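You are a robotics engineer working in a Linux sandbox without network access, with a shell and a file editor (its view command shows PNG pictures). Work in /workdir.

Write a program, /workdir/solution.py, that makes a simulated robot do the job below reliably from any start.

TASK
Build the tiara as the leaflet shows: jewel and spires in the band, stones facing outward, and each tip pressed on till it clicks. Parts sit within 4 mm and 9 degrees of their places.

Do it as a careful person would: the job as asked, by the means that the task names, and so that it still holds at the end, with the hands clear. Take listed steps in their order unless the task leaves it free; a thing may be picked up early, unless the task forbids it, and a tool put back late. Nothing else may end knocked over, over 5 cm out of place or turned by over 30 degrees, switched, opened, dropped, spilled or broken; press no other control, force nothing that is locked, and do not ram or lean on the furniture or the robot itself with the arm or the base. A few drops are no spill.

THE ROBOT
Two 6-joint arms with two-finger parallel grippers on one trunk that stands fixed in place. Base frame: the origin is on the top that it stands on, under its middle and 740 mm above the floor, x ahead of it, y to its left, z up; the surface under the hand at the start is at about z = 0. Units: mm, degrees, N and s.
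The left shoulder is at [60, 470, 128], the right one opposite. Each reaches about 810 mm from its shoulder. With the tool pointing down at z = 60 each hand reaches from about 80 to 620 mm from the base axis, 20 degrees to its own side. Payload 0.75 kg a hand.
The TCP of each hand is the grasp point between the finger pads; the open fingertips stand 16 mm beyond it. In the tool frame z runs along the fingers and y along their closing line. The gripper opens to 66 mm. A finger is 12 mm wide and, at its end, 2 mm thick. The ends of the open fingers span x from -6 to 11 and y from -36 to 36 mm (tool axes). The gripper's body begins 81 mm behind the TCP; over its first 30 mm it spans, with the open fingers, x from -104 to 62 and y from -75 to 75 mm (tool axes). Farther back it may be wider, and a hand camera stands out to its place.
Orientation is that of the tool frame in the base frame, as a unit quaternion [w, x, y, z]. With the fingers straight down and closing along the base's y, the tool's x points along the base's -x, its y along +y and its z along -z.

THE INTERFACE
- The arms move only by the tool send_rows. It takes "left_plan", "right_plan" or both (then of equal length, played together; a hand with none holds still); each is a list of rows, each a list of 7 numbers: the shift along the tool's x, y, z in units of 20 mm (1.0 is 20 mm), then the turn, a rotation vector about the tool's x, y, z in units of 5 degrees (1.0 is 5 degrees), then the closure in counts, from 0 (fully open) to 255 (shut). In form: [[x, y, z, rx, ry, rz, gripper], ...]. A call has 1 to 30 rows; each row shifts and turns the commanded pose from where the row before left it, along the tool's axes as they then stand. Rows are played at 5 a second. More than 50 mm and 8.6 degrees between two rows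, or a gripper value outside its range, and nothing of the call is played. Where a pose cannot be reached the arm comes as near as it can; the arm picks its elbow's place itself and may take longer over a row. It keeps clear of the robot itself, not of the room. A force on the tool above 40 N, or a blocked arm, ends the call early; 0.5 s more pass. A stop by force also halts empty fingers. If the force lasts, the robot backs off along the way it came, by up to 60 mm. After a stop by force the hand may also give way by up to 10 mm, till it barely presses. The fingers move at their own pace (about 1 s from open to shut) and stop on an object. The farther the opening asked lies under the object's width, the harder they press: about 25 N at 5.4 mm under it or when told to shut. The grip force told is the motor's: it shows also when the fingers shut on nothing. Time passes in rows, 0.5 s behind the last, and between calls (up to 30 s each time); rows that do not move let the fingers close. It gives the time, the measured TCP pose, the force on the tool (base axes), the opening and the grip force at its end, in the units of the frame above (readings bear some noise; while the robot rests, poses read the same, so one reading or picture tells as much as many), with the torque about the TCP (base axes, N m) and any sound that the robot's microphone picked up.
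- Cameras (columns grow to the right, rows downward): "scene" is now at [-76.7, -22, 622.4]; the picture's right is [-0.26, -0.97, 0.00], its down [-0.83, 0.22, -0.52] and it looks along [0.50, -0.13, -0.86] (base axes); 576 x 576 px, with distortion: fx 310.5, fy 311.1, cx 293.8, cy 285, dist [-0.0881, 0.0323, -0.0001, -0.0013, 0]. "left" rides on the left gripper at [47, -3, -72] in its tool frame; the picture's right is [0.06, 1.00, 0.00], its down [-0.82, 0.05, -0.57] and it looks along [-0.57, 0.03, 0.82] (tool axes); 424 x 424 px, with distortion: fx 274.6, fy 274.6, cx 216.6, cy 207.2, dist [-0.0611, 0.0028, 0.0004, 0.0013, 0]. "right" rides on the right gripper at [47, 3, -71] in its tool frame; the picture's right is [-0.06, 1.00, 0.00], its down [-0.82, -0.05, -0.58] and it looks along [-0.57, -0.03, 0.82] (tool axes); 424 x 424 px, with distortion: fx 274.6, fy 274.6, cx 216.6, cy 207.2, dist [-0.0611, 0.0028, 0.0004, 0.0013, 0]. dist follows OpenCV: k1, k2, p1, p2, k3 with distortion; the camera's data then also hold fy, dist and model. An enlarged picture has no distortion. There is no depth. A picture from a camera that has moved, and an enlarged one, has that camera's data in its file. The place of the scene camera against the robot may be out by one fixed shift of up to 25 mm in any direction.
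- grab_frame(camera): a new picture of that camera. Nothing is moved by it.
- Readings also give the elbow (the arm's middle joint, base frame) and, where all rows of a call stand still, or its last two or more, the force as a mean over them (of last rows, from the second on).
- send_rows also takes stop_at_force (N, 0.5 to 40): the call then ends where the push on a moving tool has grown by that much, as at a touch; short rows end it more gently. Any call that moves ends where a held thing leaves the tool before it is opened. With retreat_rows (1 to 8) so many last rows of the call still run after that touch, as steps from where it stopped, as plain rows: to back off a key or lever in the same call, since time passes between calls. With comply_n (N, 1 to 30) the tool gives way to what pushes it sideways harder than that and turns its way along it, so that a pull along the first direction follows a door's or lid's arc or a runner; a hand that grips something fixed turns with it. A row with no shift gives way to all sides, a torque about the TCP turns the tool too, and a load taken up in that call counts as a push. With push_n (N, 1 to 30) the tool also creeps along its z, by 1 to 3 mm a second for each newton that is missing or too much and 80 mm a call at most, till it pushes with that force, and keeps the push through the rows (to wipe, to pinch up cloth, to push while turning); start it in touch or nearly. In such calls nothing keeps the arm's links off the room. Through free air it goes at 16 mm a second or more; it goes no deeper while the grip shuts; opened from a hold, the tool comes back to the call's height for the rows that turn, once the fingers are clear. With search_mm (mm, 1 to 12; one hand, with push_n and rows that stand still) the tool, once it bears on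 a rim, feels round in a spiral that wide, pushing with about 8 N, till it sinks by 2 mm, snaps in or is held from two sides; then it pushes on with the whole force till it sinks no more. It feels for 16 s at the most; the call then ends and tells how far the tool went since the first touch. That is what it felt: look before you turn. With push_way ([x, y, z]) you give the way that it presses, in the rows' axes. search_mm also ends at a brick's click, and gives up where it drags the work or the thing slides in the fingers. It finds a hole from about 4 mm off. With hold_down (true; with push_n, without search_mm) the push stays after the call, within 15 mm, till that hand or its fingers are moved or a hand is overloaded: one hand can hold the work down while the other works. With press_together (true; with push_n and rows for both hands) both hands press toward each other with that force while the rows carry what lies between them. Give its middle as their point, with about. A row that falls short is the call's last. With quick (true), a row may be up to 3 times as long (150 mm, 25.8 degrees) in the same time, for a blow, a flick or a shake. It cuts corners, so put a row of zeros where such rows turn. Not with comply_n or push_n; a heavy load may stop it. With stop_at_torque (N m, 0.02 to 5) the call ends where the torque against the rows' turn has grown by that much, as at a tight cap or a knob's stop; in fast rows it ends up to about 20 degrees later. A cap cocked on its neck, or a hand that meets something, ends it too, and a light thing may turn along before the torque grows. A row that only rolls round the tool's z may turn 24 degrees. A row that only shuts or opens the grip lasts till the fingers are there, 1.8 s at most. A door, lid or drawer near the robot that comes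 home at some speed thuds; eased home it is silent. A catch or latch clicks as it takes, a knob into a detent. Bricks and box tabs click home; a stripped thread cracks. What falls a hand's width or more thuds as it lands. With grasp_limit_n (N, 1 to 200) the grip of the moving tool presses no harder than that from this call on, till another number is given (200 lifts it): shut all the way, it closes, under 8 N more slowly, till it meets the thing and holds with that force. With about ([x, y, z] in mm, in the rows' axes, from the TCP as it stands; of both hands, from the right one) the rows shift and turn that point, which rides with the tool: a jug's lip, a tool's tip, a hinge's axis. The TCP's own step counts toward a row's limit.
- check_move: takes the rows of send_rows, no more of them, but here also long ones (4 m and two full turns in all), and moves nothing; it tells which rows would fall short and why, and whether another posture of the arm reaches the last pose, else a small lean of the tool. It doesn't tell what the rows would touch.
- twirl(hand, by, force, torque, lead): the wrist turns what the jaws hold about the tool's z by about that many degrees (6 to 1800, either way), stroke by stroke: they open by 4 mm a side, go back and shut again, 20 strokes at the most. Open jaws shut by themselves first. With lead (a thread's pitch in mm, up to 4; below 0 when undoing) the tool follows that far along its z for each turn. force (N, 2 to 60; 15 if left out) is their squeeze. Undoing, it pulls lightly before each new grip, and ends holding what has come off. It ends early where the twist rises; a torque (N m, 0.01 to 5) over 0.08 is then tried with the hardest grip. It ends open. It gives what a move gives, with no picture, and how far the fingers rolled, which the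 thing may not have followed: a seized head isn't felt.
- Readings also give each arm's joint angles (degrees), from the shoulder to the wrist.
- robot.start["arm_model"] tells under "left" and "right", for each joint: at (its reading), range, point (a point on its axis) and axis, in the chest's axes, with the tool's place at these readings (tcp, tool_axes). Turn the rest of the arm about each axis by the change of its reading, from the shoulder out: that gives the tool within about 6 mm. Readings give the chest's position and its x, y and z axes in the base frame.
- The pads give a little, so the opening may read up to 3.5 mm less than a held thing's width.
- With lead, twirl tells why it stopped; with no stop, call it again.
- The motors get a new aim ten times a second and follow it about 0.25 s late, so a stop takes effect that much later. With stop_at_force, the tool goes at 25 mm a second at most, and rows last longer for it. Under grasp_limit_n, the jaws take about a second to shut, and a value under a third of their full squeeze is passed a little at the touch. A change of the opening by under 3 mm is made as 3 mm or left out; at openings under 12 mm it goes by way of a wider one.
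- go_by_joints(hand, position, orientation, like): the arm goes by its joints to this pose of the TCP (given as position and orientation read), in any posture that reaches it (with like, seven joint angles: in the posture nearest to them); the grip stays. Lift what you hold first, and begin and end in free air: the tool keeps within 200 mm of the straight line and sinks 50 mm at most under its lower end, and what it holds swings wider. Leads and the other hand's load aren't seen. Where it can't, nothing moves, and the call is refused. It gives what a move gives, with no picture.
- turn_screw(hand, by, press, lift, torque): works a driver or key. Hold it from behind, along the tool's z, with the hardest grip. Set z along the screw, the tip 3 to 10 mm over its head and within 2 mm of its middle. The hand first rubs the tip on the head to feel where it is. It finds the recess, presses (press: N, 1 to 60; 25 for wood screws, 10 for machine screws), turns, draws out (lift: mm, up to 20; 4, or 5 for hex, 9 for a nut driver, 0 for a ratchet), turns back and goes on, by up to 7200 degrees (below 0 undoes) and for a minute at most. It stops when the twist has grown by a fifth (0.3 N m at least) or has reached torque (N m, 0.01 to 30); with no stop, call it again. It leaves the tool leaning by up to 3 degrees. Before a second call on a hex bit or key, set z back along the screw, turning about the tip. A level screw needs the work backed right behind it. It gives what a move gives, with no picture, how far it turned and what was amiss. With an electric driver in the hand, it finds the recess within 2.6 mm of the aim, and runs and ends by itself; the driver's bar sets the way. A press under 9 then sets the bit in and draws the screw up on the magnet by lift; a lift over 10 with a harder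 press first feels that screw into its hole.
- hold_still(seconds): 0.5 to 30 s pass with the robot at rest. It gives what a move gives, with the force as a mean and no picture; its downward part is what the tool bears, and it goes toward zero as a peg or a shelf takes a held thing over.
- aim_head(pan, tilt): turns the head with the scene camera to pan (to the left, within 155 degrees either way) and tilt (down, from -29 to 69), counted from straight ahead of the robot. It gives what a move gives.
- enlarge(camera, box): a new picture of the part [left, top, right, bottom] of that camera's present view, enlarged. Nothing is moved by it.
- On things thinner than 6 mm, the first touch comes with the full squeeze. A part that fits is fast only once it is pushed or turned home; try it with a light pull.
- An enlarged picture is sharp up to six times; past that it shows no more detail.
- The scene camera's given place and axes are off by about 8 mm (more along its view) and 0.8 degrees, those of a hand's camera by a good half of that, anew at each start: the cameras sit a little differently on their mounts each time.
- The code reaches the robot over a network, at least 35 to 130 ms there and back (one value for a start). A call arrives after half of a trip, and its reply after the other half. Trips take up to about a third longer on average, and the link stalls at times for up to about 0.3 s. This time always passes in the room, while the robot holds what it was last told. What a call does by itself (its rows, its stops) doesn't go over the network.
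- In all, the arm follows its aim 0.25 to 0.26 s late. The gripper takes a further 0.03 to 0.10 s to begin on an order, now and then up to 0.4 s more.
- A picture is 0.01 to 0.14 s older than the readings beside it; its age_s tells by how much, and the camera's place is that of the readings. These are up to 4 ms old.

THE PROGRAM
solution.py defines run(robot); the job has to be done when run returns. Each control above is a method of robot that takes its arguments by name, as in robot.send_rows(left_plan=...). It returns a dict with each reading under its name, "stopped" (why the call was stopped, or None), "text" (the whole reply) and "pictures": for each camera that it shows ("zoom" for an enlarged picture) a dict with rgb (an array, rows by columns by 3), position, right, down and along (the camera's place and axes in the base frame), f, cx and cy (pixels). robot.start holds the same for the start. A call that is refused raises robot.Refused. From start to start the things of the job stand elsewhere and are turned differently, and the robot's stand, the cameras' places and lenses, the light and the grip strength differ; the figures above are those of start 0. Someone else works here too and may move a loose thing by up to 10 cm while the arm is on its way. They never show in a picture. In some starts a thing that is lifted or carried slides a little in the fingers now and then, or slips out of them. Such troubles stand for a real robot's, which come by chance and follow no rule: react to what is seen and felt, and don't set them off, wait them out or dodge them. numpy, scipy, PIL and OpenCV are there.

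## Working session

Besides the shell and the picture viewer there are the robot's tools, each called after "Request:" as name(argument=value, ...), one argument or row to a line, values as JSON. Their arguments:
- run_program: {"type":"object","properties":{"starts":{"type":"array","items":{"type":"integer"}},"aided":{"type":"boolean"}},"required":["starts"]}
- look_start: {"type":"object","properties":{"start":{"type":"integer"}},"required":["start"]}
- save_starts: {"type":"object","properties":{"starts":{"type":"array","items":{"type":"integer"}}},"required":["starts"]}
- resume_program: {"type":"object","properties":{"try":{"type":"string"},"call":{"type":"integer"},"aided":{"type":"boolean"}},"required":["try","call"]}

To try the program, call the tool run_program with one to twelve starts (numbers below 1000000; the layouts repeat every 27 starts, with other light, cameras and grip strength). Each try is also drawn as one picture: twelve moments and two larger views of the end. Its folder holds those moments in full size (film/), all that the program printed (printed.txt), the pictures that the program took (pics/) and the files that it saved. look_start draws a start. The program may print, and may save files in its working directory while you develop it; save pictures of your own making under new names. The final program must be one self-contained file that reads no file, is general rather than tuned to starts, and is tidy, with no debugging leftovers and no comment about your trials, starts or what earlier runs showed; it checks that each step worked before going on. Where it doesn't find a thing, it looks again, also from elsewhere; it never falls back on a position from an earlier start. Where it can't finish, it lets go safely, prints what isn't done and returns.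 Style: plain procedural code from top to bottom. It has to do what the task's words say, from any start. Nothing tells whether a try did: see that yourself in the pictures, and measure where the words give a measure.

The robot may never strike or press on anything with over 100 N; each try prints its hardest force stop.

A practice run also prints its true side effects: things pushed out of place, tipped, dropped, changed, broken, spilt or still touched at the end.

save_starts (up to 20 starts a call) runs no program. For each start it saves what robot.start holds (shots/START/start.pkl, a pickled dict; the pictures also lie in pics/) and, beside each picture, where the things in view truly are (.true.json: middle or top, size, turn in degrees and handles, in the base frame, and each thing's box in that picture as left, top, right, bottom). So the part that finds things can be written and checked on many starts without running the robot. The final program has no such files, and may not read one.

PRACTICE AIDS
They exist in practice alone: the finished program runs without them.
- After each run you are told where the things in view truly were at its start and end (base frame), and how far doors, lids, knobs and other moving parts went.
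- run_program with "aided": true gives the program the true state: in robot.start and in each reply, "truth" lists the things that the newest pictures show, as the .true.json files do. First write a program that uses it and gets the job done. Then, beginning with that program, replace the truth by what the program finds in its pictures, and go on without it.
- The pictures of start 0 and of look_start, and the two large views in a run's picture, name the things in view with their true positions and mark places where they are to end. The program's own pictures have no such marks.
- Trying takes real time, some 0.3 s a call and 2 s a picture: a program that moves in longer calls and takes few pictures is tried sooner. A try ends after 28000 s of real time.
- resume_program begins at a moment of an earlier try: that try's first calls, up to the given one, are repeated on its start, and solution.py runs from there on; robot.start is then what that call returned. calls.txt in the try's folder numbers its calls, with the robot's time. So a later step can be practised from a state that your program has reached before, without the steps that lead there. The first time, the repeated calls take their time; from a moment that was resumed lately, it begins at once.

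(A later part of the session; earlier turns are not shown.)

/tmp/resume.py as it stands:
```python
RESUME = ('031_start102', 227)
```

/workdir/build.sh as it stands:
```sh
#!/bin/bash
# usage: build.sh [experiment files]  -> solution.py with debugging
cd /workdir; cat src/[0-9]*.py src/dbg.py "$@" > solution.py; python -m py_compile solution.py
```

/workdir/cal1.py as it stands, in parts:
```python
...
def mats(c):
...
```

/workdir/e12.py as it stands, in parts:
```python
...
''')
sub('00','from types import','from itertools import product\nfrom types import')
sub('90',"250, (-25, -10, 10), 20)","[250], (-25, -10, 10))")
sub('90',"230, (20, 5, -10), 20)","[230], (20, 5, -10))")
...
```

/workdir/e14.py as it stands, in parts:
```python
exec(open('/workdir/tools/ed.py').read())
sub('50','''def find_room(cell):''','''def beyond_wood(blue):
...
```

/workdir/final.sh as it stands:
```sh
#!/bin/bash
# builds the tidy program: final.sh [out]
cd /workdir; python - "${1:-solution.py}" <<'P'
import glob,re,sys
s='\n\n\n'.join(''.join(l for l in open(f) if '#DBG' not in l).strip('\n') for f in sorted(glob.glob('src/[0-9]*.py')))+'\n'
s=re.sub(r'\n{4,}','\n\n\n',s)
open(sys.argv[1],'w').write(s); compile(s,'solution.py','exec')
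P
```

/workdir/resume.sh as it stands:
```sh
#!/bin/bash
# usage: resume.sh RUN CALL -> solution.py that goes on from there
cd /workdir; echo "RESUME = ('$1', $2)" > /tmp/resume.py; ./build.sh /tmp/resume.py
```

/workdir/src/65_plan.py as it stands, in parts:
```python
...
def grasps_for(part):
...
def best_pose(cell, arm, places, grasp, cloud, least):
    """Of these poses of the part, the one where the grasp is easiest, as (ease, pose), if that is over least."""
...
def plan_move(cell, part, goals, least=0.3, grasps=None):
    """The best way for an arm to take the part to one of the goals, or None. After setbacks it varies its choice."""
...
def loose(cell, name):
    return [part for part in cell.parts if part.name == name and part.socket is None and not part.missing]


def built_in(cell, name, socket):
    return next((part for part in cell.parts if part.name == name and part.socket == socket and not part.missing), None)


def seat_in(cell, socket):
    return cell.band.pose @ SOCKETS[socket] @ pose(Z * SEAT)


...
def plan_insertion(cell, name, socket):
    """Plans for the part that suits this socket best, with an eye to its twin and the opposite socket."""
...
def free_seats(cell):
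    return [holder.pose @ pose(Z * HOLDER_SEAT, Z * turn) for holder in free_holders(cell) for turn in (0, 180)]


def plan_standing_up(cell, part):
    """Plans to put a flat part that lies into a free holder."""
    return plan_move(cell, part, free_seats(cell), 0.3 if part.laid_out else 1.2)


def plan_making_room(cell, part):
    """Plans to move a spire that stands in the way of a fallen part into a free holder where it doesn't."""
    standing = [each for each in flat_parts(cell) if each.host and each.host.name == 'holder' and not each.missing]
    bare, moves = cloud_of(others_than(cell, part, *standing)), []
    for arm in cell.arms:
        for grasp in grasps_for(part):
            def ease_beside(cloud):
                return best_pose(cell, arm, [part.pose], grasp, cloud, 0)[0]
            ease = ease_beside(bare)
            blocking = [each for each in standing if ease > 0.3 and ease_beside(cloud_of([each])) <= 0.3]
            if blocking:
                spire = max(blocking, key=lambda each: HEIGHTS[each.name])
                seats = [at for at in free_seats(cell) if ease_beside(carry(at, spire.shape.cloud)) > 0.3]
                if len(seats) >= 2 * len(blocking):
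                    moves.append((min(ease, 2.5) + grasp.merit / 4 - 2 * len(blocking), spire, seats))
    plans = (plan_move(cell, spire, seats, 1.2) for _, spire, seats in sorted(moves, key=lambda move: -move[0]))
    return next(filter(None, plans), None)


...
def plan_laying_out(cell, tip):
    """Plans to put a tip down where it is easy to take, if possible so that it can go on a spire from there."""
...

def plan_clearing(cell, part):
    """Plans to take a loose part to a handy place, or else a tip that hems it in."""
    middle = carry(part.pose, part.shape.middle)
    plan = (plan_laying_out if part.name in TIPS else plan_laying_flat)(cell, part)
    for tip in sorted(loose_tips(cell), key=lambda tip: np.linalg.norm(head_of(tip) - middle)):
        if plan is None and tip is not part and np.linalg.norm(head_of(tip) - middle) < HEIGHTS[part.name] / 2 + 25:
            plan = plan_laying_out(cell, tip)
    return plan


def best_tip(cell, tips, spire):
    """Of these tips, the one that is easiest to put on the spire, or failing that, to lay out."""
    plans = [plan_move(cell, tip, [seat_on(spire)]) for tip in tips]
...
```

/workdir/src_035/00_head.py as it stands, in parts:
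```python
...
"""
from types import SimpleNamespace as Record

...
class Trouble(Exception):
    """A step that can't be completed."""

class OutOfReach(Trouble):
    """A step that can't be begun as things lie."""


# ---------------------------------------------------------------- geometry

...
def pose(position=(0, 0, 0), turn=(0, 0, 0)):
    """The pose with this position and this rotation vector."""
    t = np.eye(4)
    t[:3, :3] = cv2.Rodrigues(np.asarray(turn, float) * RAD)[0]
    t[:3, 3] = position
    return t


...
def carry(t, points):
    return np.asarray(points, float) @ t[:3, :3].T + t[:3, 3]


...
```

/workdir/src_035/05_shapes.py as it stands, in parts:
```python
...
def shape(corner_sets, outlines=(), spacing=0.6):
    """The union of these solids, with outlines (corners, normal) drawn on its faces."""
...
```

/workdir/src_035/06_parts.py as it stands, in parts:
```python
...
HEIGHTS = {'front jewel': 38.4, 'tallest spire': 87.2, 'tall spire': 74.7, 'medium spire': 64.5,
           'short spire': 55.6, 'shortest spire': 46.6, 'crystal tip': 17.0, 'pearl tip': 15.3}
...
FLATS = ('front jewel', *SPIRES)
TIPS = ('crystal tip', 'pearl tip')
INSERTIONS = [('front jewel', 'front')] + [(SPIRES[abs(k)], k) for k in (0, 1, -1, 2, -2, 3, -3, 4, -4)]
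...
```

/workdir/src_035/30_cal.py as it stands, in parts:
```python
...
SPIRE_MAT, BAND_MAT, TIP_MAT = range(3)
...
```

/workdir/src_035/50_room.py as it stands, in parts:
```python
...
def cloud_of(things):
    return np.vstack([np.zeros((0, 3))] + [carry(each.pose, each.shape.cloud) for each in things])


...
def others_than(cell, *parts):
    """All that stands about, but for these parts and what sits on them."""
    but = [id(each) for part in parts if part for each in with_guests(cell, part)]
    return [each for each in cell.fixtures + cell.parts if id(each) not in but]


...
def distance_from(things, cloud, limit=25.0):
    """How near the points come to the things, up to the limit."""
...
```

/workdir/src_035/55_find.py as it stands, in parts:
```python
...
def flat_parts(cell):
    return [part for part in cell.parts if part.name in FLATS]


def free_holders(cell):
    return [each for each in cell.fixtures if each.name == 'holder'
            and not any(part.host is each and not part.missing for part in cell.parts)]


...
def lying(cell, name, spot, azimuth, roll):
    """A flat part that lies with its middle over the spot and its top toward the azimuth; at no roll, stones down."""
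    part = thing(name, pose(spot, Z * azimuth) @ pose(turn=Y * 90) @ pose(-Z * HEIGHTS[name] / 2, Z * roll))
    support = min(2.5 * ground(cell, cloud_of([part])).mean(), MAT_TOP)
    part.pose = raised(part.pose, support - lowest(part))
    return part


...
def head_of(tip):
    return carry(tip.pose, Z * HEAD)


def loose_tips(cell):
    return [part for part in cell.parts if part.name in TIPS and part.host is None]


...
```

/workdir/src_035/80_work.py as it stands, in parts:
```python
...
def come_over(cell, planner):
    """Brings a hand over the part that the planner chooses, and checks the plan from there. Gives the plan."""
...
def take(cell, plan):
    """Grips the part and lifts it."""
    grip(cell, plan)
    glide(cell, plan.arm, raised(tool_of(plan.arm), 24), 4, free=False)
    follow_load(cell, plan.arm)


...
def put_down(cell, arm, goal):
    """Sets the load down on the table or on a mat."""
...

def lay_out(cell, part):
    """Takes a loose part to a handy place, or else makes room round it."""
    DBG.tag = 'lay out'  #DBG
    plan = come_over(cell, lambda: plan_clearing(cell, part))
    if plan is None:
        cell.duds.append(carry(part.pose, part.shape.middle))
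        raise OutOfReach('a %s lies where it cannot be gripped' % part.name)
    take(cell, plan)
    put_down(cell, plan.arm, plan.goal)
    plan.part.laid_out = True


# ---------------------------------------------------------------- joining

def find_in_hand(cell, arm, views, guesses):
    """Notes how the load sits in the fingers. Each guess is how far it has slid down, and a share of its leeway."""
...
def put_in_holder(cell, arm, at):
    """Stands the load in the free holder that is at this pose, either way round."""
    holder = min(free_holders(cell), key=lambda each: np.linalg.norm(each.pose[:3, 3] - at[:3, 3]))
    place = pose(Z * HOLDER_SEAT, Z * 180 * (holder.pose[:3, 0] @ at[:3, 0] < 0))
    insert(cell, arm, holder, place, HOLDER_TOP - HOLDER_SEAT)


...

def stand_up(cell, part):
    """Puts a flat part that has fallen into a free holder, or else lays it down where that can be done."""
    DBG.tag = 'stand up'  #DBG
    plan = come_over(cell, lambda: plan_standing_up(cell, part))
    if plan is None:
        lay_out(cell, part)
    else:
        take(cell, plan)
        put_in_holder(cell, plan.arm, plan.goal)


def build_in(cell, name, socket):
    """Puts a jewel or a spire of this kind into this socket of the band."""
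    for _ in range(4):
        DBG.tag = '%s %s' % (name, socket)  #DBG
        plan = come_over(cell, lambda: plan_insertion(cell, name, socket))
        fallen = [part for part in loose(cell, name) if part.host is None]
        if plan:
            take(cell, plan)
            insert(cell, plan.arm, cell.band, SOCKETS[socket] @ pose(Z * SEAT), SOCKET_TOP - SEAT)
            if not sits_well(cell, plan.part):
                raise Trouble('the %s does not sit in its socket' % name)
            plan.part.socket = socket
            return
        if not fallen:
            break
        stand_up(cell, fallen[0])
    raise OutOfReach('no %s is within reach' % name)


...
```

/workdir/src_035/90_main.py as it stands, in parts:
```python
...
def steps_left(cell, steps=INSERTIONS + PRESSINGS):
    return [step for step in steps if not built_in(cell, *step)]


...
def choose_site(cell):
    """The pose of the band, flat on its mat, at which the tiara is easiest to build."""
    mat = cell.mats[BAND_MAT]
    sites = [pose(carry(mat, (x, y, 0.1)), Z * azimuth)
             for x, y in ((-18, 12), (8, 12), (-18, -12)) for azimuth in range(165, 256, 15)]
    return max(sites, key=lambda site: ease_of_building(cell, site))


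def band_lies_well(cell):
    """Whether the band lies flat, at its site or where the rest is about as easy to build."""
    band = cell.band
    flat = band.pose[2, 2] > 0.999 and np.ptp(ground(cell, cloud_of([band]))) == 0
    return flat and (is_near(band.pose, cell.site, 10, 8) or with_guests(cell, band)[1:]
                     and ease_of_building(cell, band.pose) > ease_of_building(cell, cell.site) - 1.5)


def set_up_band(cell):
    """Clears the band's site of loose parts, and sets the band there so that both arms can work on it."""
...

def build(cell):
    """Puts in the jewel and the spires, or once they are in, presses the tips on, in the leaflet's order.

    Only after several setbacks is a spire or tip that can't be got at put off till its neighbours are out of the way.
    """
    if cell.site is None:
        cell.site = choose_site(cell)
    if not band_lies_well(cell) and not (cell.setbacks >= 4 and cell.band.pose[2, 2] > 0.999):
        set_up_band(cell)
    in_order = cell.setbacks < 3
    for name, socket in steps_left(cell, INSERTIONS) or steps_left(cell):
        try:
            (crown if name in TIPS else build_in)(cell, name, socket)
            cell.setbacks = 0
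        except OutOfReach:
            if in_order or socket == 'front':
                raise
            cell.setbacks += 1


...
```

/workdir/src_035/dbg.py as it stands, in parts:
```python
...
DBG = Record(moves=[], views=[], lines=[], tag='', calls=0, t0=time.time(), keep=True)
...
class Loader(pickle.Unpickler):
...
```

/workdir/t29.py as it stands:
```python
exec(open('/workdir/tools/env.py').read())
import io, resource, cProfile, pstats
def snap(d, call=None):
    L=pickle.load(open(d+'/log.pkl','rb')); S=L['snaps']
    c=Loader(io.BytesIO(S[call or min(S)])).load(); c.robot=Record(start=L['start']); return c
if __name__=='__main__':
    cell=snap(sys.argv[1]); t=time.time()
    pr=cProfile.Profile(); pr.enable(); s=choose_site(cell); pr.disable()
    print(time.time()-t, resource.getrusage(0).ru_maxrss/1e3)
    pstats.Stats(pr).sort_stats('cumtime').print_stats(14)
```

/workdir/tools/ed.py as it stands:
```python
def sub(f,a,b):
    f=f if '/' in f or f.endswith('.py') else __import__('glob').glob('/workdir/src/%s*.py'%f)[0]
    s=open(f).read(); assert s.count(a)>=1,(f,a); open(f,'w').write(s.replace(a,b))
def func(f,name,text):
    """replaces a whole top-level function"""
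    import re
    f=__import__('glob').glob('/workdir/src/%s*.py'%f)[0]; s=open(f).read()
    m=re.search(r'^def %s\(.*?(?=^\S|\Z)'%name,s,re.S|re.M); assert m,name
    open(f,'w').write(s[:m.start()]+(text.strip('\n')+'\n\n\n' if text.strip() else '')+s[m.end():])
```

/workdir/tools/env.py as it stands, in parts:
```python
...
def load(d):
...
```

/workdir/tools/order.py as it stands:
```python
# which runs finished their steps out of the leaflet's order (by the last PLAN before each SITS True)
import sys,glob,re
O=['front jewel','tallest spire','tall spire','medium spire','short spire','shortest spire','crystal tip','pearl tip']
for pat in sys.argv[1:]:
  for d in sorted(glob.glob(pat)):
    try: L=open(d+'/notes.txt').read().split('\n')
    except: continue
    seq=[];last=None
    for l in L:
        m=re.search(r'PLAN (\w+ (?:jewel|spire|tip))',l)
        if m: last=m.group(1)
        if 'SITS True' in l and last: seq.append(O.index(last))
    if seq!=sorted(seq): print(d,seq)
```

```bash
cd /workdir && export OMP_NUM_THREADS=1 && cat > /tmp/e.py <<'E'
exec(open('/workdir/tools/ed.py').read())
func('65','plan_making_room','''
def plan_making_room(cell, part, least):
    """Plans to move a spire that stands in the way of a fallen part into a free holder where it doesn't."""
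    standing = [each for each in flat_parts(cell) if each.host and each.host.name == 'holder' and not each.missing]
    bare, moves = cloud_of(others_than(cell, part, *standing)), []
    for arm, grasp in product(cell.arms, grasps_for(part)):
        def hinders(cloud):
            return best_pose(cell, arm, [part.pose], grasp, cloud, least)[1] is None
        blocking = [] if hinders(bare) else [each for each in standing if hinders(cloud_of([each]))]
        if blocking:
            spire = max(blocking, key=lambda each: HEIGHTS[each.name])
            seats = [at for at in free_seats(cell) if not hinders(carry(at, spire.shape.cloud))]
            if len(seats) >= 2 * len(blocking):
                moves.append((len(blocking) - grasp.merit / 8, spire, seats))
    plans = (plan_move(cell, spire, seats, 1.2) for _, spire, seats in sorted(moves, key=lambda move: move[0]))
    return next(filter(None, plans), None)
''')
func('65','plan_clearing','''
def plan_clearing(cell, part):
    """Plans to take a loose part to a handy place, or else a spire or a tip that hems it in."""
    middle = carry(part.pose, part.shape.middle)
    plan = (plan_laying_out if part.name in TIPS else plan_laying_flat)(cell, part)
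    if part.name in FLATS and not (plan and plan.ease > 1):
        plan = plan_making_room(cell, part, 1) or plan or plan_making_room(cell, part, 0.05)
    for tip in sorted(loose_tips(cell), key=lambda tip: np.linalg.norm(head_of(tip) - middle)):
        if plan is None and tip is not part and np.linalg.norm(head_of(tip) - middle) < HEIGHTS[part.name] / 2 + 25:
            plan = plan_laying_out(cell, tip)
    return plan
''')
sub('00','from types import','from itertools import product\nfrom types import')
E
python /tmp/e.py; cat > t60.py <<'E'
exec(open('/workdir/t29.py').read().split("if __name__")[0])
def show(p): return None if p is None else (p.part.name[:8],p.arm.name[0],round(float(p.ease),1))
def resolve(cell,part,socket,log):
    for n in range(6):
        p=plan_move(cell,part,[seat_in(cell,socket)]) or plan_standing_up(cell,part) or plan_clearing(cell,part)
        log.append(show(p))
        if not p: return None
        if p.part is part: return n
        if p.part.name in FLATS: p.part.host=min(free_holders(cell),key=lambda h:np.linalg.norm(h.pose[:3,3]-p.goal[:3,3]))
        p.part.pose=p.goal
def rest_ok(cell,part):
    c=Record(**vars(cell)|{'parts':[p for p in cell.parts if p is not part]})
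    out=[]
    for name,socket in INSERTIONS:
        if not built_in(c,name,socket) and loose(c,name):
            pl=plan_insertion(c,name,socket); out.append(round(float(pl.ease),1) if pl else None)
            if pl: pl.part.pose,pl.part.socket,pl.part.host=pl.goal,socket,cell.band
    return out
if __name__=='__main__':
  if len(sys.argv)==1:
    cell=snap('runs/035_start93',273)
    part=[p for p in flat_parts(cell) if p.host is None and not p.missing][0]
    log=[]; print(resolve(cell,part,0,log),log, rest_ok(cell,part))
  else:
    rng=np.random.default_rng(int(sys.argv[1])); runs=sorted(glob.glob('runs/035*')+glob.glob('runs/033*'))
    for d in runs:
        L=pickle.load(open(d+'/log.pkl','rb')); S=L['snaps']; st=L['start']; del L
        calls=[int(l[1:].split()[0]) for l in open(d+'/notes.txt') if ' PLAN ' in l and ('spire' in l or 'jewel' in l)]
        for trial in range(3):
            k=rng.integers(0,min(6,len(calls))); cell=Loader(io.BytesIO(S[calls[k]])).load(); cell.robot=Record(start=st)
            for p in cell.parts: p.close_ups=[]
            name,socket=steps_left(cell)[0]; pl=plan_insertion(cell,name,socket)
            if not pl or pl.part.host is None: continue
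            part=pl.part; home=part.pose[:3,3]; part.host=None
            cloud=cloud_of(others_than(cell,part))
            while True:
                spot=carry(cell.mats[SPIRE_MAT],(rng.uniform(-80,80),rng.uniform(-75,75),0))*[1,1,0]
                roll=rng.choice([0,180,90,270],p=[.4,.4,.1,.1])
                part.pose=lying(cell,name,spot,rng.uniform(0,360),roll).pose
                if distance_from([part],cloud,2)>0.3: break
            log=[]; t=time.time(); n=resolve(cell,part,socket,log)
            extra=''
            if n is None:
                keep=cell.parts; cell.parts=[p for p in keep if not (p.host and p.host.name=='holder')]
                extra='bare:',show(plan_standing_up(cell,part) or plan_clearing(cell,part)); cell.parts=keep
            elif n: extra=rest_ok(cell,part)
            print(d[5:],k,name,roll,n,log,extra,round(time.time()-t),flush=True)
E
python t60.py; timeout 560 python t60.py 1
```

```text
2 [('tall spi', 'l', 5.0), ('tall spi', 'l', 4.8), ('tallest ', 'l', 1.1)] [3.2, 3.9, 4.7, 4.6, 4.7, 3.9, 5.0, 2.5]
033_start129 2 tall spire 270 0 [('tall spi', 'r', 5.0)]  2
033_start129 3 tall spire 180 0 [('tall spi', 'l', 3.4)]  1
033_start129 2 tall spire 180 2 [('medium s', 'l', 5.0), ('short sp', 'r', 4.5), ('tall spi', 'l', 1.9)] [4.0, 4.4, 3.8, 4.5, 4.9, 3.7, 4.8] 25
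033_start69 2 tall spire 90 None [None] ('bare:', None) 4
033_start69 4 medium spire 90 0 [('medium s', 'l', 3.3)]  2
033_start69 3 tall spire 90 0 [('tall spi', 'l', 3.0)]  0
033_start70 2 tall spire 90 1 [('medium s', 'l', 5.0), ('tall spi', 'l', 1.8)] [2.9, 4.2, 3.8, 4.9, 4.4, 3.9, 3.6] 7
033_start70 0 front jewel 180 0 [('front je', 'r', 0.7)]  0
033_start70 2 tall spire 180 1 [('short sp', 'l', 4.8), ('tall spi', 'l', 1.1)] [2.9, 4.2, 4.4, 4.7, 4.5, 3.9, 3.6] 18
033_start72 5 medium spire 180 0 [('medium s', 'r', 2.0)]  0
033_start72 4 medium spire 90 0 [('medium s', 'r', 5.0)]  2
033_start72 2 tall spire 0 0 [('tall spi', 'r', 3.6)]  8
033_start73 0 front jewel 180 1 [('medium s', 'l', 5.0), ('front je', 'l', 3.2)] [3.6, 4.0, 4.2, 4.7, 4.1, 5.0, 4.0, 3.4, 3.3] 13
033_start73 4 medium spire 0 0 [('medium s', 'l', 2.4)]  7
033_start73 5 medium spire 0 0 [('medium s', 'l', 3.4)]  1
033_start74 1 tallest spire 270 1 [('short sp', 'l', 5.0), ('tallest ', 'l', 2.0)] [3.6, 3.7, 4.2, 3.6, 5.0, 4.0, 4.5, 4.3] 4
033_start74 4 medium spire 180 0 [('medium s', 'l', 3.4)]  0
033_start74 1 tallest spire 90 1 [('short sp', 'l', 5.0), ('tallest ', 'l', 2.0)] [3.6, 3.7, 4.2, 3.6, 5.0, 4.0, 4.5, 4.3] 5
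033_start77 5 medium spire 180 0 [('medium s', 'l', 3.4)]  8
033_start77 5 medium spire 180 0 [('medium s', 'l', 2.3)]  0
033_start77 2 tall spire 180 1 [('medium s', 'l', 5.0), ('tall spi', 'l', 3.4)] [3.6, 4.0, 4.4, 5.0, 4.2, 4.1, 4.8] 20
033_start78 2 tall spire 0 0 [('tall spi', 'l', 3.3)]  6
033_start78 2 tall spire 0 1 [('medium s', 'l', 5.0), ('tall spi', 'l', 0.9)] [1.0, 4.4, 2.4, 3.3, 3.9, 4.7, 4.6] 9
033_start78 1 tallest spire 0 1 [('short sp', 'l', 5.0), ('tallest ', 'l', 1.0)] [3.2, 3.7, 4.4, 4.2, 2.8, 4.5, 4.7, 4.5] 18
033_start79 1 tallest spire 180 0 [('tallest ', 'r', 3.8)]  6
033_start79 2 tall spire 0 1 [('medium s', 'l', 5.0), ('tall spi', 'l', 2.2)] [2.1, 3.5, 3.6, 5.0, 4.2, 4.3, 3.9] 15
033_start79 3 tall spire 180 1 [('medium s', 'l', 5.0), ('tall spi', 'l', 2.9)] [3.1, 3.3, 5.0, 4.2, 4.3, 3.9] 12
033_start80 3 tall spire 270 1 [('shortest', 'l', 5.0), ('tall spi', 'l', 1.9)] [4.9, 4.0, 5.0, 4.0, 2.6, 3.3] 5
033_start80 5 medium spire 90 0 [('medium s', 'r', 2.3)]  0
033_start80 0 front jewel 180 0 [('front je', 'l', 2.7)]  0
035_start100 3 tall spire 180 1 [('medium s', 'l', 4.7), ('tall spi', 'l', 1.6)] [3.7, 5.0, 5.0, 3.9, 3.5, 3.2] 17
035_start100 0 front jewel 270 None [None] ('bare:', ('front je', 'l', 3.5)) 2
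035_start100 5 medium spire 270 1 [('short sp', 'l', 5.0), ('medium s', 'l', 5.0)] [5.0, 4.4, 3.4, 3.2] 6
035_start101 5 medium spire 90 1 [('short sp', 'l', 4.5), ('medium s', 'l', 3.6)] [5.0, 4.6, 4.5, 4.2] 7
035_start101 5 medium spire 180 1 [('short sp', 'r', 4.6), ('medium s', 'l', 1.4)] [5.0, 4.4, 4.5, 4.2] 19
035_start101 0 front jewel 180 1 [('medium s', 'l', 4.4), ('front je', 'l', 0.1)] [3.3, 3.7, 3.8, 4.7, 1.7, 5.0, 4.4, 4.5, 4.2] 17
035_start103 1 tallest spire 0 0 [('tallest ', 'l', 3.0)]  7
035_start103 1 tallest spire 270 0 [('tallest ', 'r', 2.1)]  0
035_start103 0 front jewel 180 1 [('shortest', 'l', 5.0), ('front je', 'r', 1.6)] [4.0, 3.4, 4.8, 4.6, 4.1, 4.9, 4.0, 3.8, 3.3] 17
035_start115 5 medium spire 0 0 [('medium s', 'l', 1.3)]  0
035_start115 0 front jewel 0 1 [('shortest', 'l', 5.0), ('front je', 'l', 1.1)] [3.4, 3.0, 3.0, 3.9, 3.5, 4.9, 4.1, 5.0, 3.1] 16
035_start115 5 medium spire 0 0 [('medium s', 'r', 2.0)]  0
035_start92 2 tall spire 180 1 [('medium s', 'l', 5.0), ('tall spi', 'r', 1.3)] [4.6, 4.7, 4.1, 5.0, 4.9, 4.4, 4.8] 23
035_start92 2 tall spire 180 1 [('medium s', 'l', 5.0), ('tall spi', 'r', 3.2)] [4.6, 4.7, 4.1, 5.0, 4.9, 4.4, 4.8] 23
035_start92 0 front jewel 180 1 [('short sp', 'r', 5.0), ('front je', 'r', 2.8)] [5.0, 4.9, 3.1, 4.9, 4.6, 5.0, 4.9, 4.4, 4.8] 11
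035_start93 0 front jewel 180 1 [('tall spi', 'l', 4.9), ('front je', 'l', 2.8)] [3.6, 2.7, 3.6, 4.6, 4.1, 4.7, 3.9, 5.0, 2.5] 17
035_start95 3 tall spire 0 0 [('tall spi', 'l', 3.0)]  9
035_start95 5 medium spire 0 0 [('medium s', 'r', 2.1)]  1
035_start95 1 tallest spire 0 1 [('shortest', 'l', 4.9), ('tallest ', 'l', 3.4)] [4.0, 3.0, 4.4, 3.4, 5.0, 3.8, 4.5, 3.7] 20
035_start96 2 tall spire 180 0 [('tall spi', 'r', 1.6)]  0
035_start96 4 medium spire 180 0 [('medium s', 'r', 1.9)]  0
035_start96 5 medium spire 0 0 [('medium s', 'l', 3.4)]  0
035_start97 1 tallest spire 0 0 [('tallest ', 'l', 3.5)]  9
035_start97 4 medium spire 270 0 [('medium s', 'r', 2.3)]  0
035_start97 3 tall spire 180 0 [('tall spi', 'l', 3.4)]  8
035_start99 1 tallest spire 180 1 [('short sp', 'l', 5.0), ('tallest ', 'r', 2.9)] [4.2, 3.5, 5.0, 3.6, 5.0, 3.3, 4.1, 4.8] 22
035_start99 0 front jewel 180 0 [('front je', 'l', 3.5)]  8
035_start99 1 tallest spire 180 0 [('tallest ', 'r', 3.2)]  9
```

```bash
cd /workdir && export OMP_NUM_THREADS=1 && cat > /tmp/e.py <<'E'
exec(open('/workdir/tools/ed.py').read())
sub('00','''

class OutOfReach(Trouble):
    """A step that can't be begun as things lie."""
''','')
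sub('80','OutOfReach','Trouble')
func('80','lay_out','''
def lay_out(cell, part):
    """Takes a loose part to a handy place, or else makes room round it."""
    DBG.tag = 'lay out'  #DBG
    plan = come_over(cell, lambda: plan_clearing(cell, part))
    if plan is None:
        cell.duds.append(carry(part.pose, part.shape.middle))
        raise Trouble('a %s lies where it cannot be gripped' % part.name)
    take(cell, plan)
    if plan.arm.taken.host:
        put_in_holder(cell, plan.arm, plan.goal)
    else:
        put_down(cell, plan.arm, plan.goal)
        plan.part.laid_out = True
''')
sub('80','''socket of the band."""
    for _ in range(4):''','''socket of the band."""
    for _ in range(7):''')
func('90','build','''
def build(cell):
    """Puts in the jewel and the spires, or once they are in, presses the tips on, in the leaflet's order."""
    if cell.site is None:
        cell.site = choose_site(cell)
    if not band_lies_well(cell) and not (cell.setbacks >= 4 and cell.band.pose[2, 2] > 0.999):
        set_up_band(cell)
    for name, socket in steps_left(cell, INSERTIONS) or steps_left(cell):
        (crown if name in TIPS else build_in)(cell, name, socket)
        cell.setbacks = 0
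''')
E
python /tmp/e.py; grep -n OutOfReach src/*.py; sed -n 15,28p src/00_head.py
cat > t61.py <<'E'
exec(open('/workdir/t29.py').read().split("if __name__")[0])
# is an insertion plannable from every free holder, either way round?
rng=np.random.default_rng(2)
for d in sorted(glob.glob('runs/035*')+glob.glob('runs/034*'))[::2]:
    L=pickle.load(open(d+'/log.pkl','rb')); S=L['snaps']; st=L['start']; del L
    calls=[int(l[1:].split()[0]) for l in open(d+'/notes.txt') if ' PLAN ' in l and ('spire' in l or 'jewel' in l)]
    for k in (1,3,6,9):
        if k>=len(calls): continue
        cell=Loader(io.BytesIO(S[calls[k]])).load(); cell.robot=Record(start=st)
        name,socket=steps_left(cell)[0]
        if name in TIPS: continue
        pl=plan_insertion(cell,name,socket)
        if not pl: continue
        part=pl.part; part.host=None; seats=free_seats(cell); out=[]
        for at in seats:
            part.pose=at; part.host=cell.fixtures[0]
            p=plan_move(cell,part,[seat_in(cell,socket)]); out.append('%.0f'%p.ease if p else '-')
        print(d[5:],name,socket,''.join(out),flush=True)
E
timeout 500 python t61.py
```

```text
X, Y, Z = np.eye(3)
RAD = np.pi / 180


class Trouble(Exception):
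    """A step that can't be completed."""


# ---------------------------------------------------------------- geometry

def unit(v):
    v = np.asarray(v, float)
    return v / np.maximum(np.linalg.norm(v, axis=-1, keepdims=True), 1e-12)
034_start81 tallest spire 0 4444
034_start81 tall spire -1 45445553
034_start81 short spire 3 3-315230423-3-
034_start81 shortest spire -4 44444445444444444444
034_start84 tallest spire 0 4444
034_start84 tall spire -1 34254144
034_start84 short spire 3 41525331522-4-
034_start84 shortest spire -4 13243454131324341113
034_start86 tallest spire 0 3344
034_start86 tall spire -1 35354545
034_start86 short spire 3 40413151533-40
034_start86 shortest spire -4 34343445333334353333
034_start88 tallest spire 0 3344
034_start90 tallest spire 0 4455
034_start90 tall spire -1 32324343
034_start90 short spire 3 42525452524-51
034_start90 shortest spire -4 24244555142535551314
035_start100 tallest spire 0 3344
035_start100 tall spire -1 34344545
035_start100 short spire 3 31414141543-31
035_start100 shortest spire -4 33343531333434453333
035_start103 tallest spire 0 4344
035_start103 tall spire -1 35355555
035_start103 short spire 3 31414151533-31
035_start103 shortest spire -4 33343435333334353333
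035_start92 tallest spire 0 5555
035_start92 tall spire -1 13453534
035_start92 medium spire -2 244535551525
035_start92 shortest spire 4 524445535355554153
035_start95 tallest spire 0 4455
035_start95 tall spire -1 34353334
035_start95 short spire 3 42525442523-40
035_start95 shortest spire -4 2424445503242444-203
035_start97 tallest spire 0 4444
035_start97 tall spire -1 44444444
035_start97 short spire 3 3-315140411-4-
035_start97 shortest spire -4 33333435333333353333
```

```bash
cd /workdir && export OMP_NUM_THREADS=1 && cat > /tmp/e.py <<'E'
exec(open('/workdir/tools/ed.py').read())
sub('65','''def plan_making_room(''','''def plan_reseating(cell, part, socket):
    """Plans to move a part that stands awkwardly into a free holder from which it can go into this socket."""
    now, seats, handy = part.pose, free_seats(cell), []
    for part.pose in seats:
        if plan_move(cell, part, [seat_in(cell, socket)], 1.2):
            handy.append(part.pose)
    part.pose = now
    return plan_move(cell, part, handy)


def plan_making_room(''')
func('80','stand_up','''
def stand_up(cell, part, socket):
    """Puts a flat part that can't go into this socket as it is into a free holder, or lays it down to be stood up."""
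    DBG.tag = 'stand up'  #DBG
    plan = come_over(cell, lambda: plan_reseating(cell, part, socket) if part.host else plan_standing_up(cell, part))
    if plan:
        take(cell, plan)
        put_in_holder(cell, plan.arm, plan.goal)
    elif part.host:
        raise Trouble('a %s stands out of reach' % part.name)
    else:
        lay_out(cell, part)
''')
sub('80','''        fallen = [part for part in loose(cell, name) if part.host is None]
''','')
sub('80','''        if not fallen:
            break
        stand_up(cell, fallen[0])
    raise Trouble('no %s is within reach' % name)''','''        if not loose(cell, name):
            raise Trouble('no %s was found' % name)
        stand_up(cell, min(loose(cell, name), key=lambda part: part.host is not None), socket)
    raise Trouble('no way was found to put a %s in' % name)''')
E
python /tmp/e.py; sed -n '/^def stand_up/,/^def crown/p' src/80_work.py
sed -i "s/p=plan_move(cell,part,\[seat_in(cell,socket)\]); out.append('%.0f'%p.ease if p else '-')/p=plan_move(cell,part,[seat_in(cell,socket)])\n            if not p:\n                part.host=min(free_holders(cell),key=lambda h:np.linalg.norm(h.pose[:3,3]-at[:3,3])); r=plan_reseating(cell,part,socket); out.append(r and round(float(r.ease),1)); part.host=None/; s/''.join(out)/out/; s/for k in (1,3,6,9)/for k in (6,9)/; s/part.host=cell.fixtures\[0\]/part.host=cell.band/" t61.py; timeout 500 python t61.py
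```

```text
def stand_up(cell, part, socket):
    """Puts a flat part that can't go into this socket as it is into a free holder, or lays it down to be stood up."""
    DBG.tag = 'stand up'  #DBG
    plan = come_over(cell, lambda: plan_reseating(cell, part, socket) if part.host else plan_standing_up(cell, part))
    if plan:
        take(cell, plan)
        put_in_holder(cell, plan.arm, plan.goal)
    elif part.host:
        raise Trouble('a %s stands out of reach' % part.name)
    else:
        lay_out(cell, part)


def build_in(cell, name, socket):
    """Puts a jewel or a spire of this kind into this socket of the band."""
    for _ in range(7):
        DBG.tag = '%s %s' % (name, socket)  #DBG
        plan = come_over(cell, lambda: plan_insertion(cell, name, socket))
        if plan:
            take(cell, plan)
            insert(cell, plan.arm, cell.band, SOCKETS[socket] @ pose(Z * SEAT), SOCKET_TOP - SEAT)
            if not sits_well(cell, plan.part):
                raise Trouble('the %s does not sit in its socket' % name)
            plan.part.socket = socket
            return
        if not loose(cell, name):
            raise Trouble('no %s was found' % name)
        stand_up(cell, min(loose(cell, name), key=lambda part: part.host is not None), socket)
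    raise Trouble('no way was found to put a %s in' % name)


def crown(cell, name, socket):
034_start81 short spire 3 [5.0, 5.0, 5.0]
034_start81 shortest spire -4 []
034_start84 short spire 3 [5.0, 5.0]
034_start84 shortest spire -4 []
034_start86 short spire 3 [5.0]
034_start86 shortest spire -4 []
034_start90 short spire 3 [5.0]
034_start90 shortest spire -4 []
035_start100 short spire 3 [4.9]
035_start100 shortest spire -4 []
035_start103 short spire 3 [5.0]
035_start103 shortest spire -4 []
035_start92 medium spire -2 []
035_start92 shortest spire 4 []
035_start95 short spire 3 [5.0]
035_start95 shortest spire -4 [5.0]
035_start97 short spire 3 [5.0, 5.0, 5.0]
035_start97 shortest spire -4 []
```

```bash
cd /workdir && ./resume.sh 035_start93 194 && sed -n 190,198p runs/035_start93/calls.txt | cut -c1-150
```

```text
190 244.4 s send_rows
191 247.2 s send_rows
192 248.0 s go_by_joints
193 250.7 s send_rows
194 251.6 s go_by_joints
195 251.7 s enlarge
196 251.8 s enlarge
197 251.9 s enlarge
198 252.7 s go_by_joints
```

Request:
resume_program(
  try="035_start93",
  call=194,
)

```text
start 93: the program ran to its end; ended at 1720 s after 1195 calls; force stops 0; side effects: none; picture: runs/036_start93/film.png
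truly, at the start (base frame, mm): tiara band middle [319.0, -115.0, 17.0], turned -90.0 degrees; front jewel middle [197.0, 141.0, 29.0], turned -96.0 degrees; shortest spire middle [190.0, 47.0, 33.0], turned -96.0 degrees; short spire middle [258.0, 40.0, 38.0], turned -96.0 degrees; medium spire middle [268.0, 133.0, 42.0], turned -96.0 degrees; tall spire middle [336.0, 126.0, 47.0], turned -96.0 degrees; tallest spire middle [207.0, 187.0, 53.0], turned -96.0 degrees; tall spire middle [341.0, 173.0, 47.0], turned -96.0 degrees; medium spire middle [263.0, 86.0, 42.0], turned -96.0 degrees; short spire middle [195.0, 94.0, 38.0], turned -96.0 degrees; shortest spire middle [273.0, 180.0, 33.0], turned -96.0 degrees; crystal tip middle [241.0, -412.0, 15.0], turned 1.0 degrees; pearl tip middle [488.0, -390.0, 8.0], turned -88.0 degrees; crystal tip middle [159.0, -347.0, 7.0], turned -102.0 degrees; pearl tip middle [186.0, -228.0, 8.0], turned 106.0 degrees; crystal tip middle [170.0, -94.0, 7.0], turned 109.0 degrees
truly, at the end (base frame, mm): tiara band middle [286.0, -106.0, 17.0], turned -76.0 degrees; front jewel middle [215.0, -124.0, 32.0], turned -76.0 degrees; shortest spire middle [311.0, -174.0, 36.0], turned 12.0 degrees; short spire middle [252.0, -47.0, 40.0], turned -142.0 degrees; medium spire middle [234.0, -68.0, 45.0], turned -120.0 degrees; tall spire middle [225.0, -94.0, 50.0], turned -98.0 degrees; tallest spire middle [227.0, -121.0, 56.0], turned -76.0 degrees; tall spire middle [238.0, -146.0, 50.0], turned -55.0 degrees; medium spire middle [258.0, -165.0, 45.0], turned -32.0 degrees; short spire middle [284.0, -174.0, 40.0], turned -11.0 degrees; shortest spire middle [277.0, -35.0, 36.0], turned -164.0 degrees; crystal tip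 middle [234.0, -68.0, 80.0], turned -41.0 degrees; pearl tip middle [284.0, -175.0, 70.0], turned -34.0 degrees; crystal tip middle [277.0, -35.0, 62.0], turned -34.0 degrees; pearl tip middle [238.0, -146.0, 89.0], turned -57.0 degrees; crystal tip middle [227.0, -121.0, 102.0], turned -83.0 degrees
The tiara is built.
```

```bash
cd /workdir && export OMP_NUM_THREADS=1 && cut -c1-170 runs/036_start93/notes.txt | grep -E "TROUBLE|STOP|LACK|PLAN|PULL|LYING|SITS|NEWCOMER|SITE" | head -24; python tools/order.py 'runs/036*'; grep -E "^\[131[0-3] " runs/035_start93/notes.txt | cut -c1-200
```

```text
[267 v70] LYING tallest spire 0.67 [257.13 126.27  18.27] [ 0.65 -0.75 -0.1 ] 0.4090849577123442
[267 v70] PLAN tall spire left ease 5.0 opening 16 lean [15, 14] [341.24 173.35   9.96] [206.45 188.73  10.2 ]
[295 v79] PLAN tall spire left ease 4.8 opening 16 lean [15, 14] [335.05 126.    10.13] [200.22 141.43  10.2 ]
[335 v91] PLAN tallest spire left ease 1.5 opening 16 lean [31, 14] [228.82 159.12  22.75] [144.28  97.29  10.5 ]
[359 v94] PLAN tallest spire left ease 0.3 opening 16 lean [45, 45] [144.28  97.29  10.5 ] [ 226.92 -121.54   12.74]
[366 v97] PLAN tallest spire left ease 3.6 opening 16 lean [44, 51] [145.81  96.22  15.44] [334.99 127.67  10.2 ]
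[394 v104] PLAN tallest spire left ease 3.6 opening 16 lean [24, 25] [334.94 129.13  10.26] [ 226.92 -121.54   12.74]
[438 v119] SITS True [-0.53  0.11 -0.33 -1.27 -0.5   0.05]
[438 v119] PLAN tall spire right ease 2.6 opening 16 lean [35, 34] [205.51 189.56  10.2 ] [ 239.04 -146.46   12.72]
[478 v132] SITS True [ 0.06  0.19 -0.18  0.16 -0.26 -0.48]
[478 v132] PLAN tall spire left ease 3.2 opening 16 lean [25, 25] [197.93 142.81  10.2 ] [224.99 -92.54  12.76]
[553 v160] SITS True [ 0.41  0.74 -0.18  0.76 -0.6  -0.41]
[553 v160] PLAN medium spire right ease 4.7 opening 16 lean [24, 25] [261.71  86.72  10.21] [ 258.13 -164.17   12.76]
[601 v176] SITS True [ 0.14 -0.49 -0.2   0.31  0.06  0.89]
[601 v176] PLAN medium spire left ease 4.6 opening 16 lean [25, 25] [264.67 137.08  10.3 ] [234.13 -66.54  12.69]
[658 v195] SITS True [ 0.23 -0.47  0.14 -0.95 -0.11  0.22]
[658 v195] PLAN short spire right ease 4.6 opening 16 lean [24, 25] [192.89  92.95   9.93] [ 283.77 -174.06   12.67]
[704 v211] SITS True [ 0.6   0.33  0.48  0.07 -0.2   0.39]
[704 v211] PLAN short spire left ease 3.9 opening 16 lean [25, 25] [254.75  44.15  10.04] [251.92 -45.88  12.77]
[753 v227] SITS True [ 0.26 -0.91 -0.11 -0.79 -0.13  0.07]
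[753 v227] PLAN shortest spire right ease 5.0 opening 16 lean [14, 15] [187.89  45.91   9.97] [ 311.13 -173.48   12.6 ]
[788 v240] SITS True [-0.31  0.69  0.38  0.63  0.44  0.08]
[788 v240] PLAN shortest spire left ease 2.5 opening 16 lean [15, 15] [266.33 184.76  10.2 ] [276.71 -33.75  12.71]
[847 v262] SITS True [-0.26 -0.76  0.26 -1.38 -0.04  1.3 ]
[1310 v759] fit 1378 crystal tip views [756, 757, 758] n [157, 156, 0] score 0.38 moved [-0.2   0.71  0.76  0.26  0.9   0.03] slack 0.21
[1310 v759] SITS True [-0.2   0.71  0.76  0.26  0.9   0.03]
[1310 v759] PLAN crystal tip right ease 3.1 opening 24 lean [30, 59] [ 189.42 -146.92    6.92] [ 312.66 -172.27   53.36]
[1313 v759] TROUBLE no free way for the right arm
```

```bash
cd /workdir && export OMP_NUM_THREADS=1 && ./final.sh && python tools/lint.py solution.py; wc -l solution.py; grep -nE "DBG|note\(|open\(|pickle|truth|print\(" solution.py; awk 'length>120' solution.py | wc -l; cp -r src src_037; cp solution.py final_037.py; grep -nE "^\s*#|  # " solution.py | cut -c1-170 | grep -v -- '------'
```

```text
2306 lines
attrs never read set()
undefined set()
2305 solution.py
2278:            print('Setback: %s.' % trouble)
2279:    print('The %s hand could not be taken clear.' % arm.name)
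2297:            print('Setback: %s.' % trouble)
2305:    print('Not done: %s.' % ', '.join(left) if left else 'The tiara is built.')
0
101:# A shape is a set of convex solids. It keeps their planes, points along their edges (to find it in
102:# pictures), each with the two faces that meet there, and points all over it (to keep clear of it).
161:# The jewel and the spires have their origin under the tab and their stones toward x. A tip has its
162:# origin under the collar. The band has its origin under the ring's centre and its front toward x.
235:COMPLIANCE = np.array([0, 0.105, 0.105, 0.6, 0.37, 0])      # degrees for each N m
236:FRICTION = np.array([0.27, 0.21, 0.15, 0.11, 0.10, 0.29])   # degrees, without load
237:LOAD_FRICTION = np.array([0, 0.05, 0.05, 0.12, 0.08, 0])    # degrees for each N m
511:# One Kalman filter holds the places of the three mats, the scene camera's error and, for each arm,
512:# a small shift and turn at every joint, at the tool and at the camera. It is fed with the mats' edges.
1199:        if part.name == 'front jewel':      # its head looks the same after each eighth of a turn
1478:# A grasp is the tool's pose in the part's frame, with the opening on the way in, a merit of its own,
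1479:# how much deeper the fingers may sink if the table lets them, and the limit of their squeeze in newtons.
1480:# Ease tells how well a pose of the tool suits fine work: it runs up to EASY, and below zero it won't do.
1486:BLIND_LEANS = (-15, -25, -35)      # at these a tip in the fingers hides the pin below it from the hand's camera
1765:# Views of the mats for each arm: mat, point on it, the tool's azimuth and lean.
1836:        cell.parts = [thing(SPIRES[0], holder.pose) for holder in free_holders(cell)]      # stand-ins, to keep clear of
1952:    if len(showing) == 1:      # one picture doesn't tell how far away the part's foot is
```

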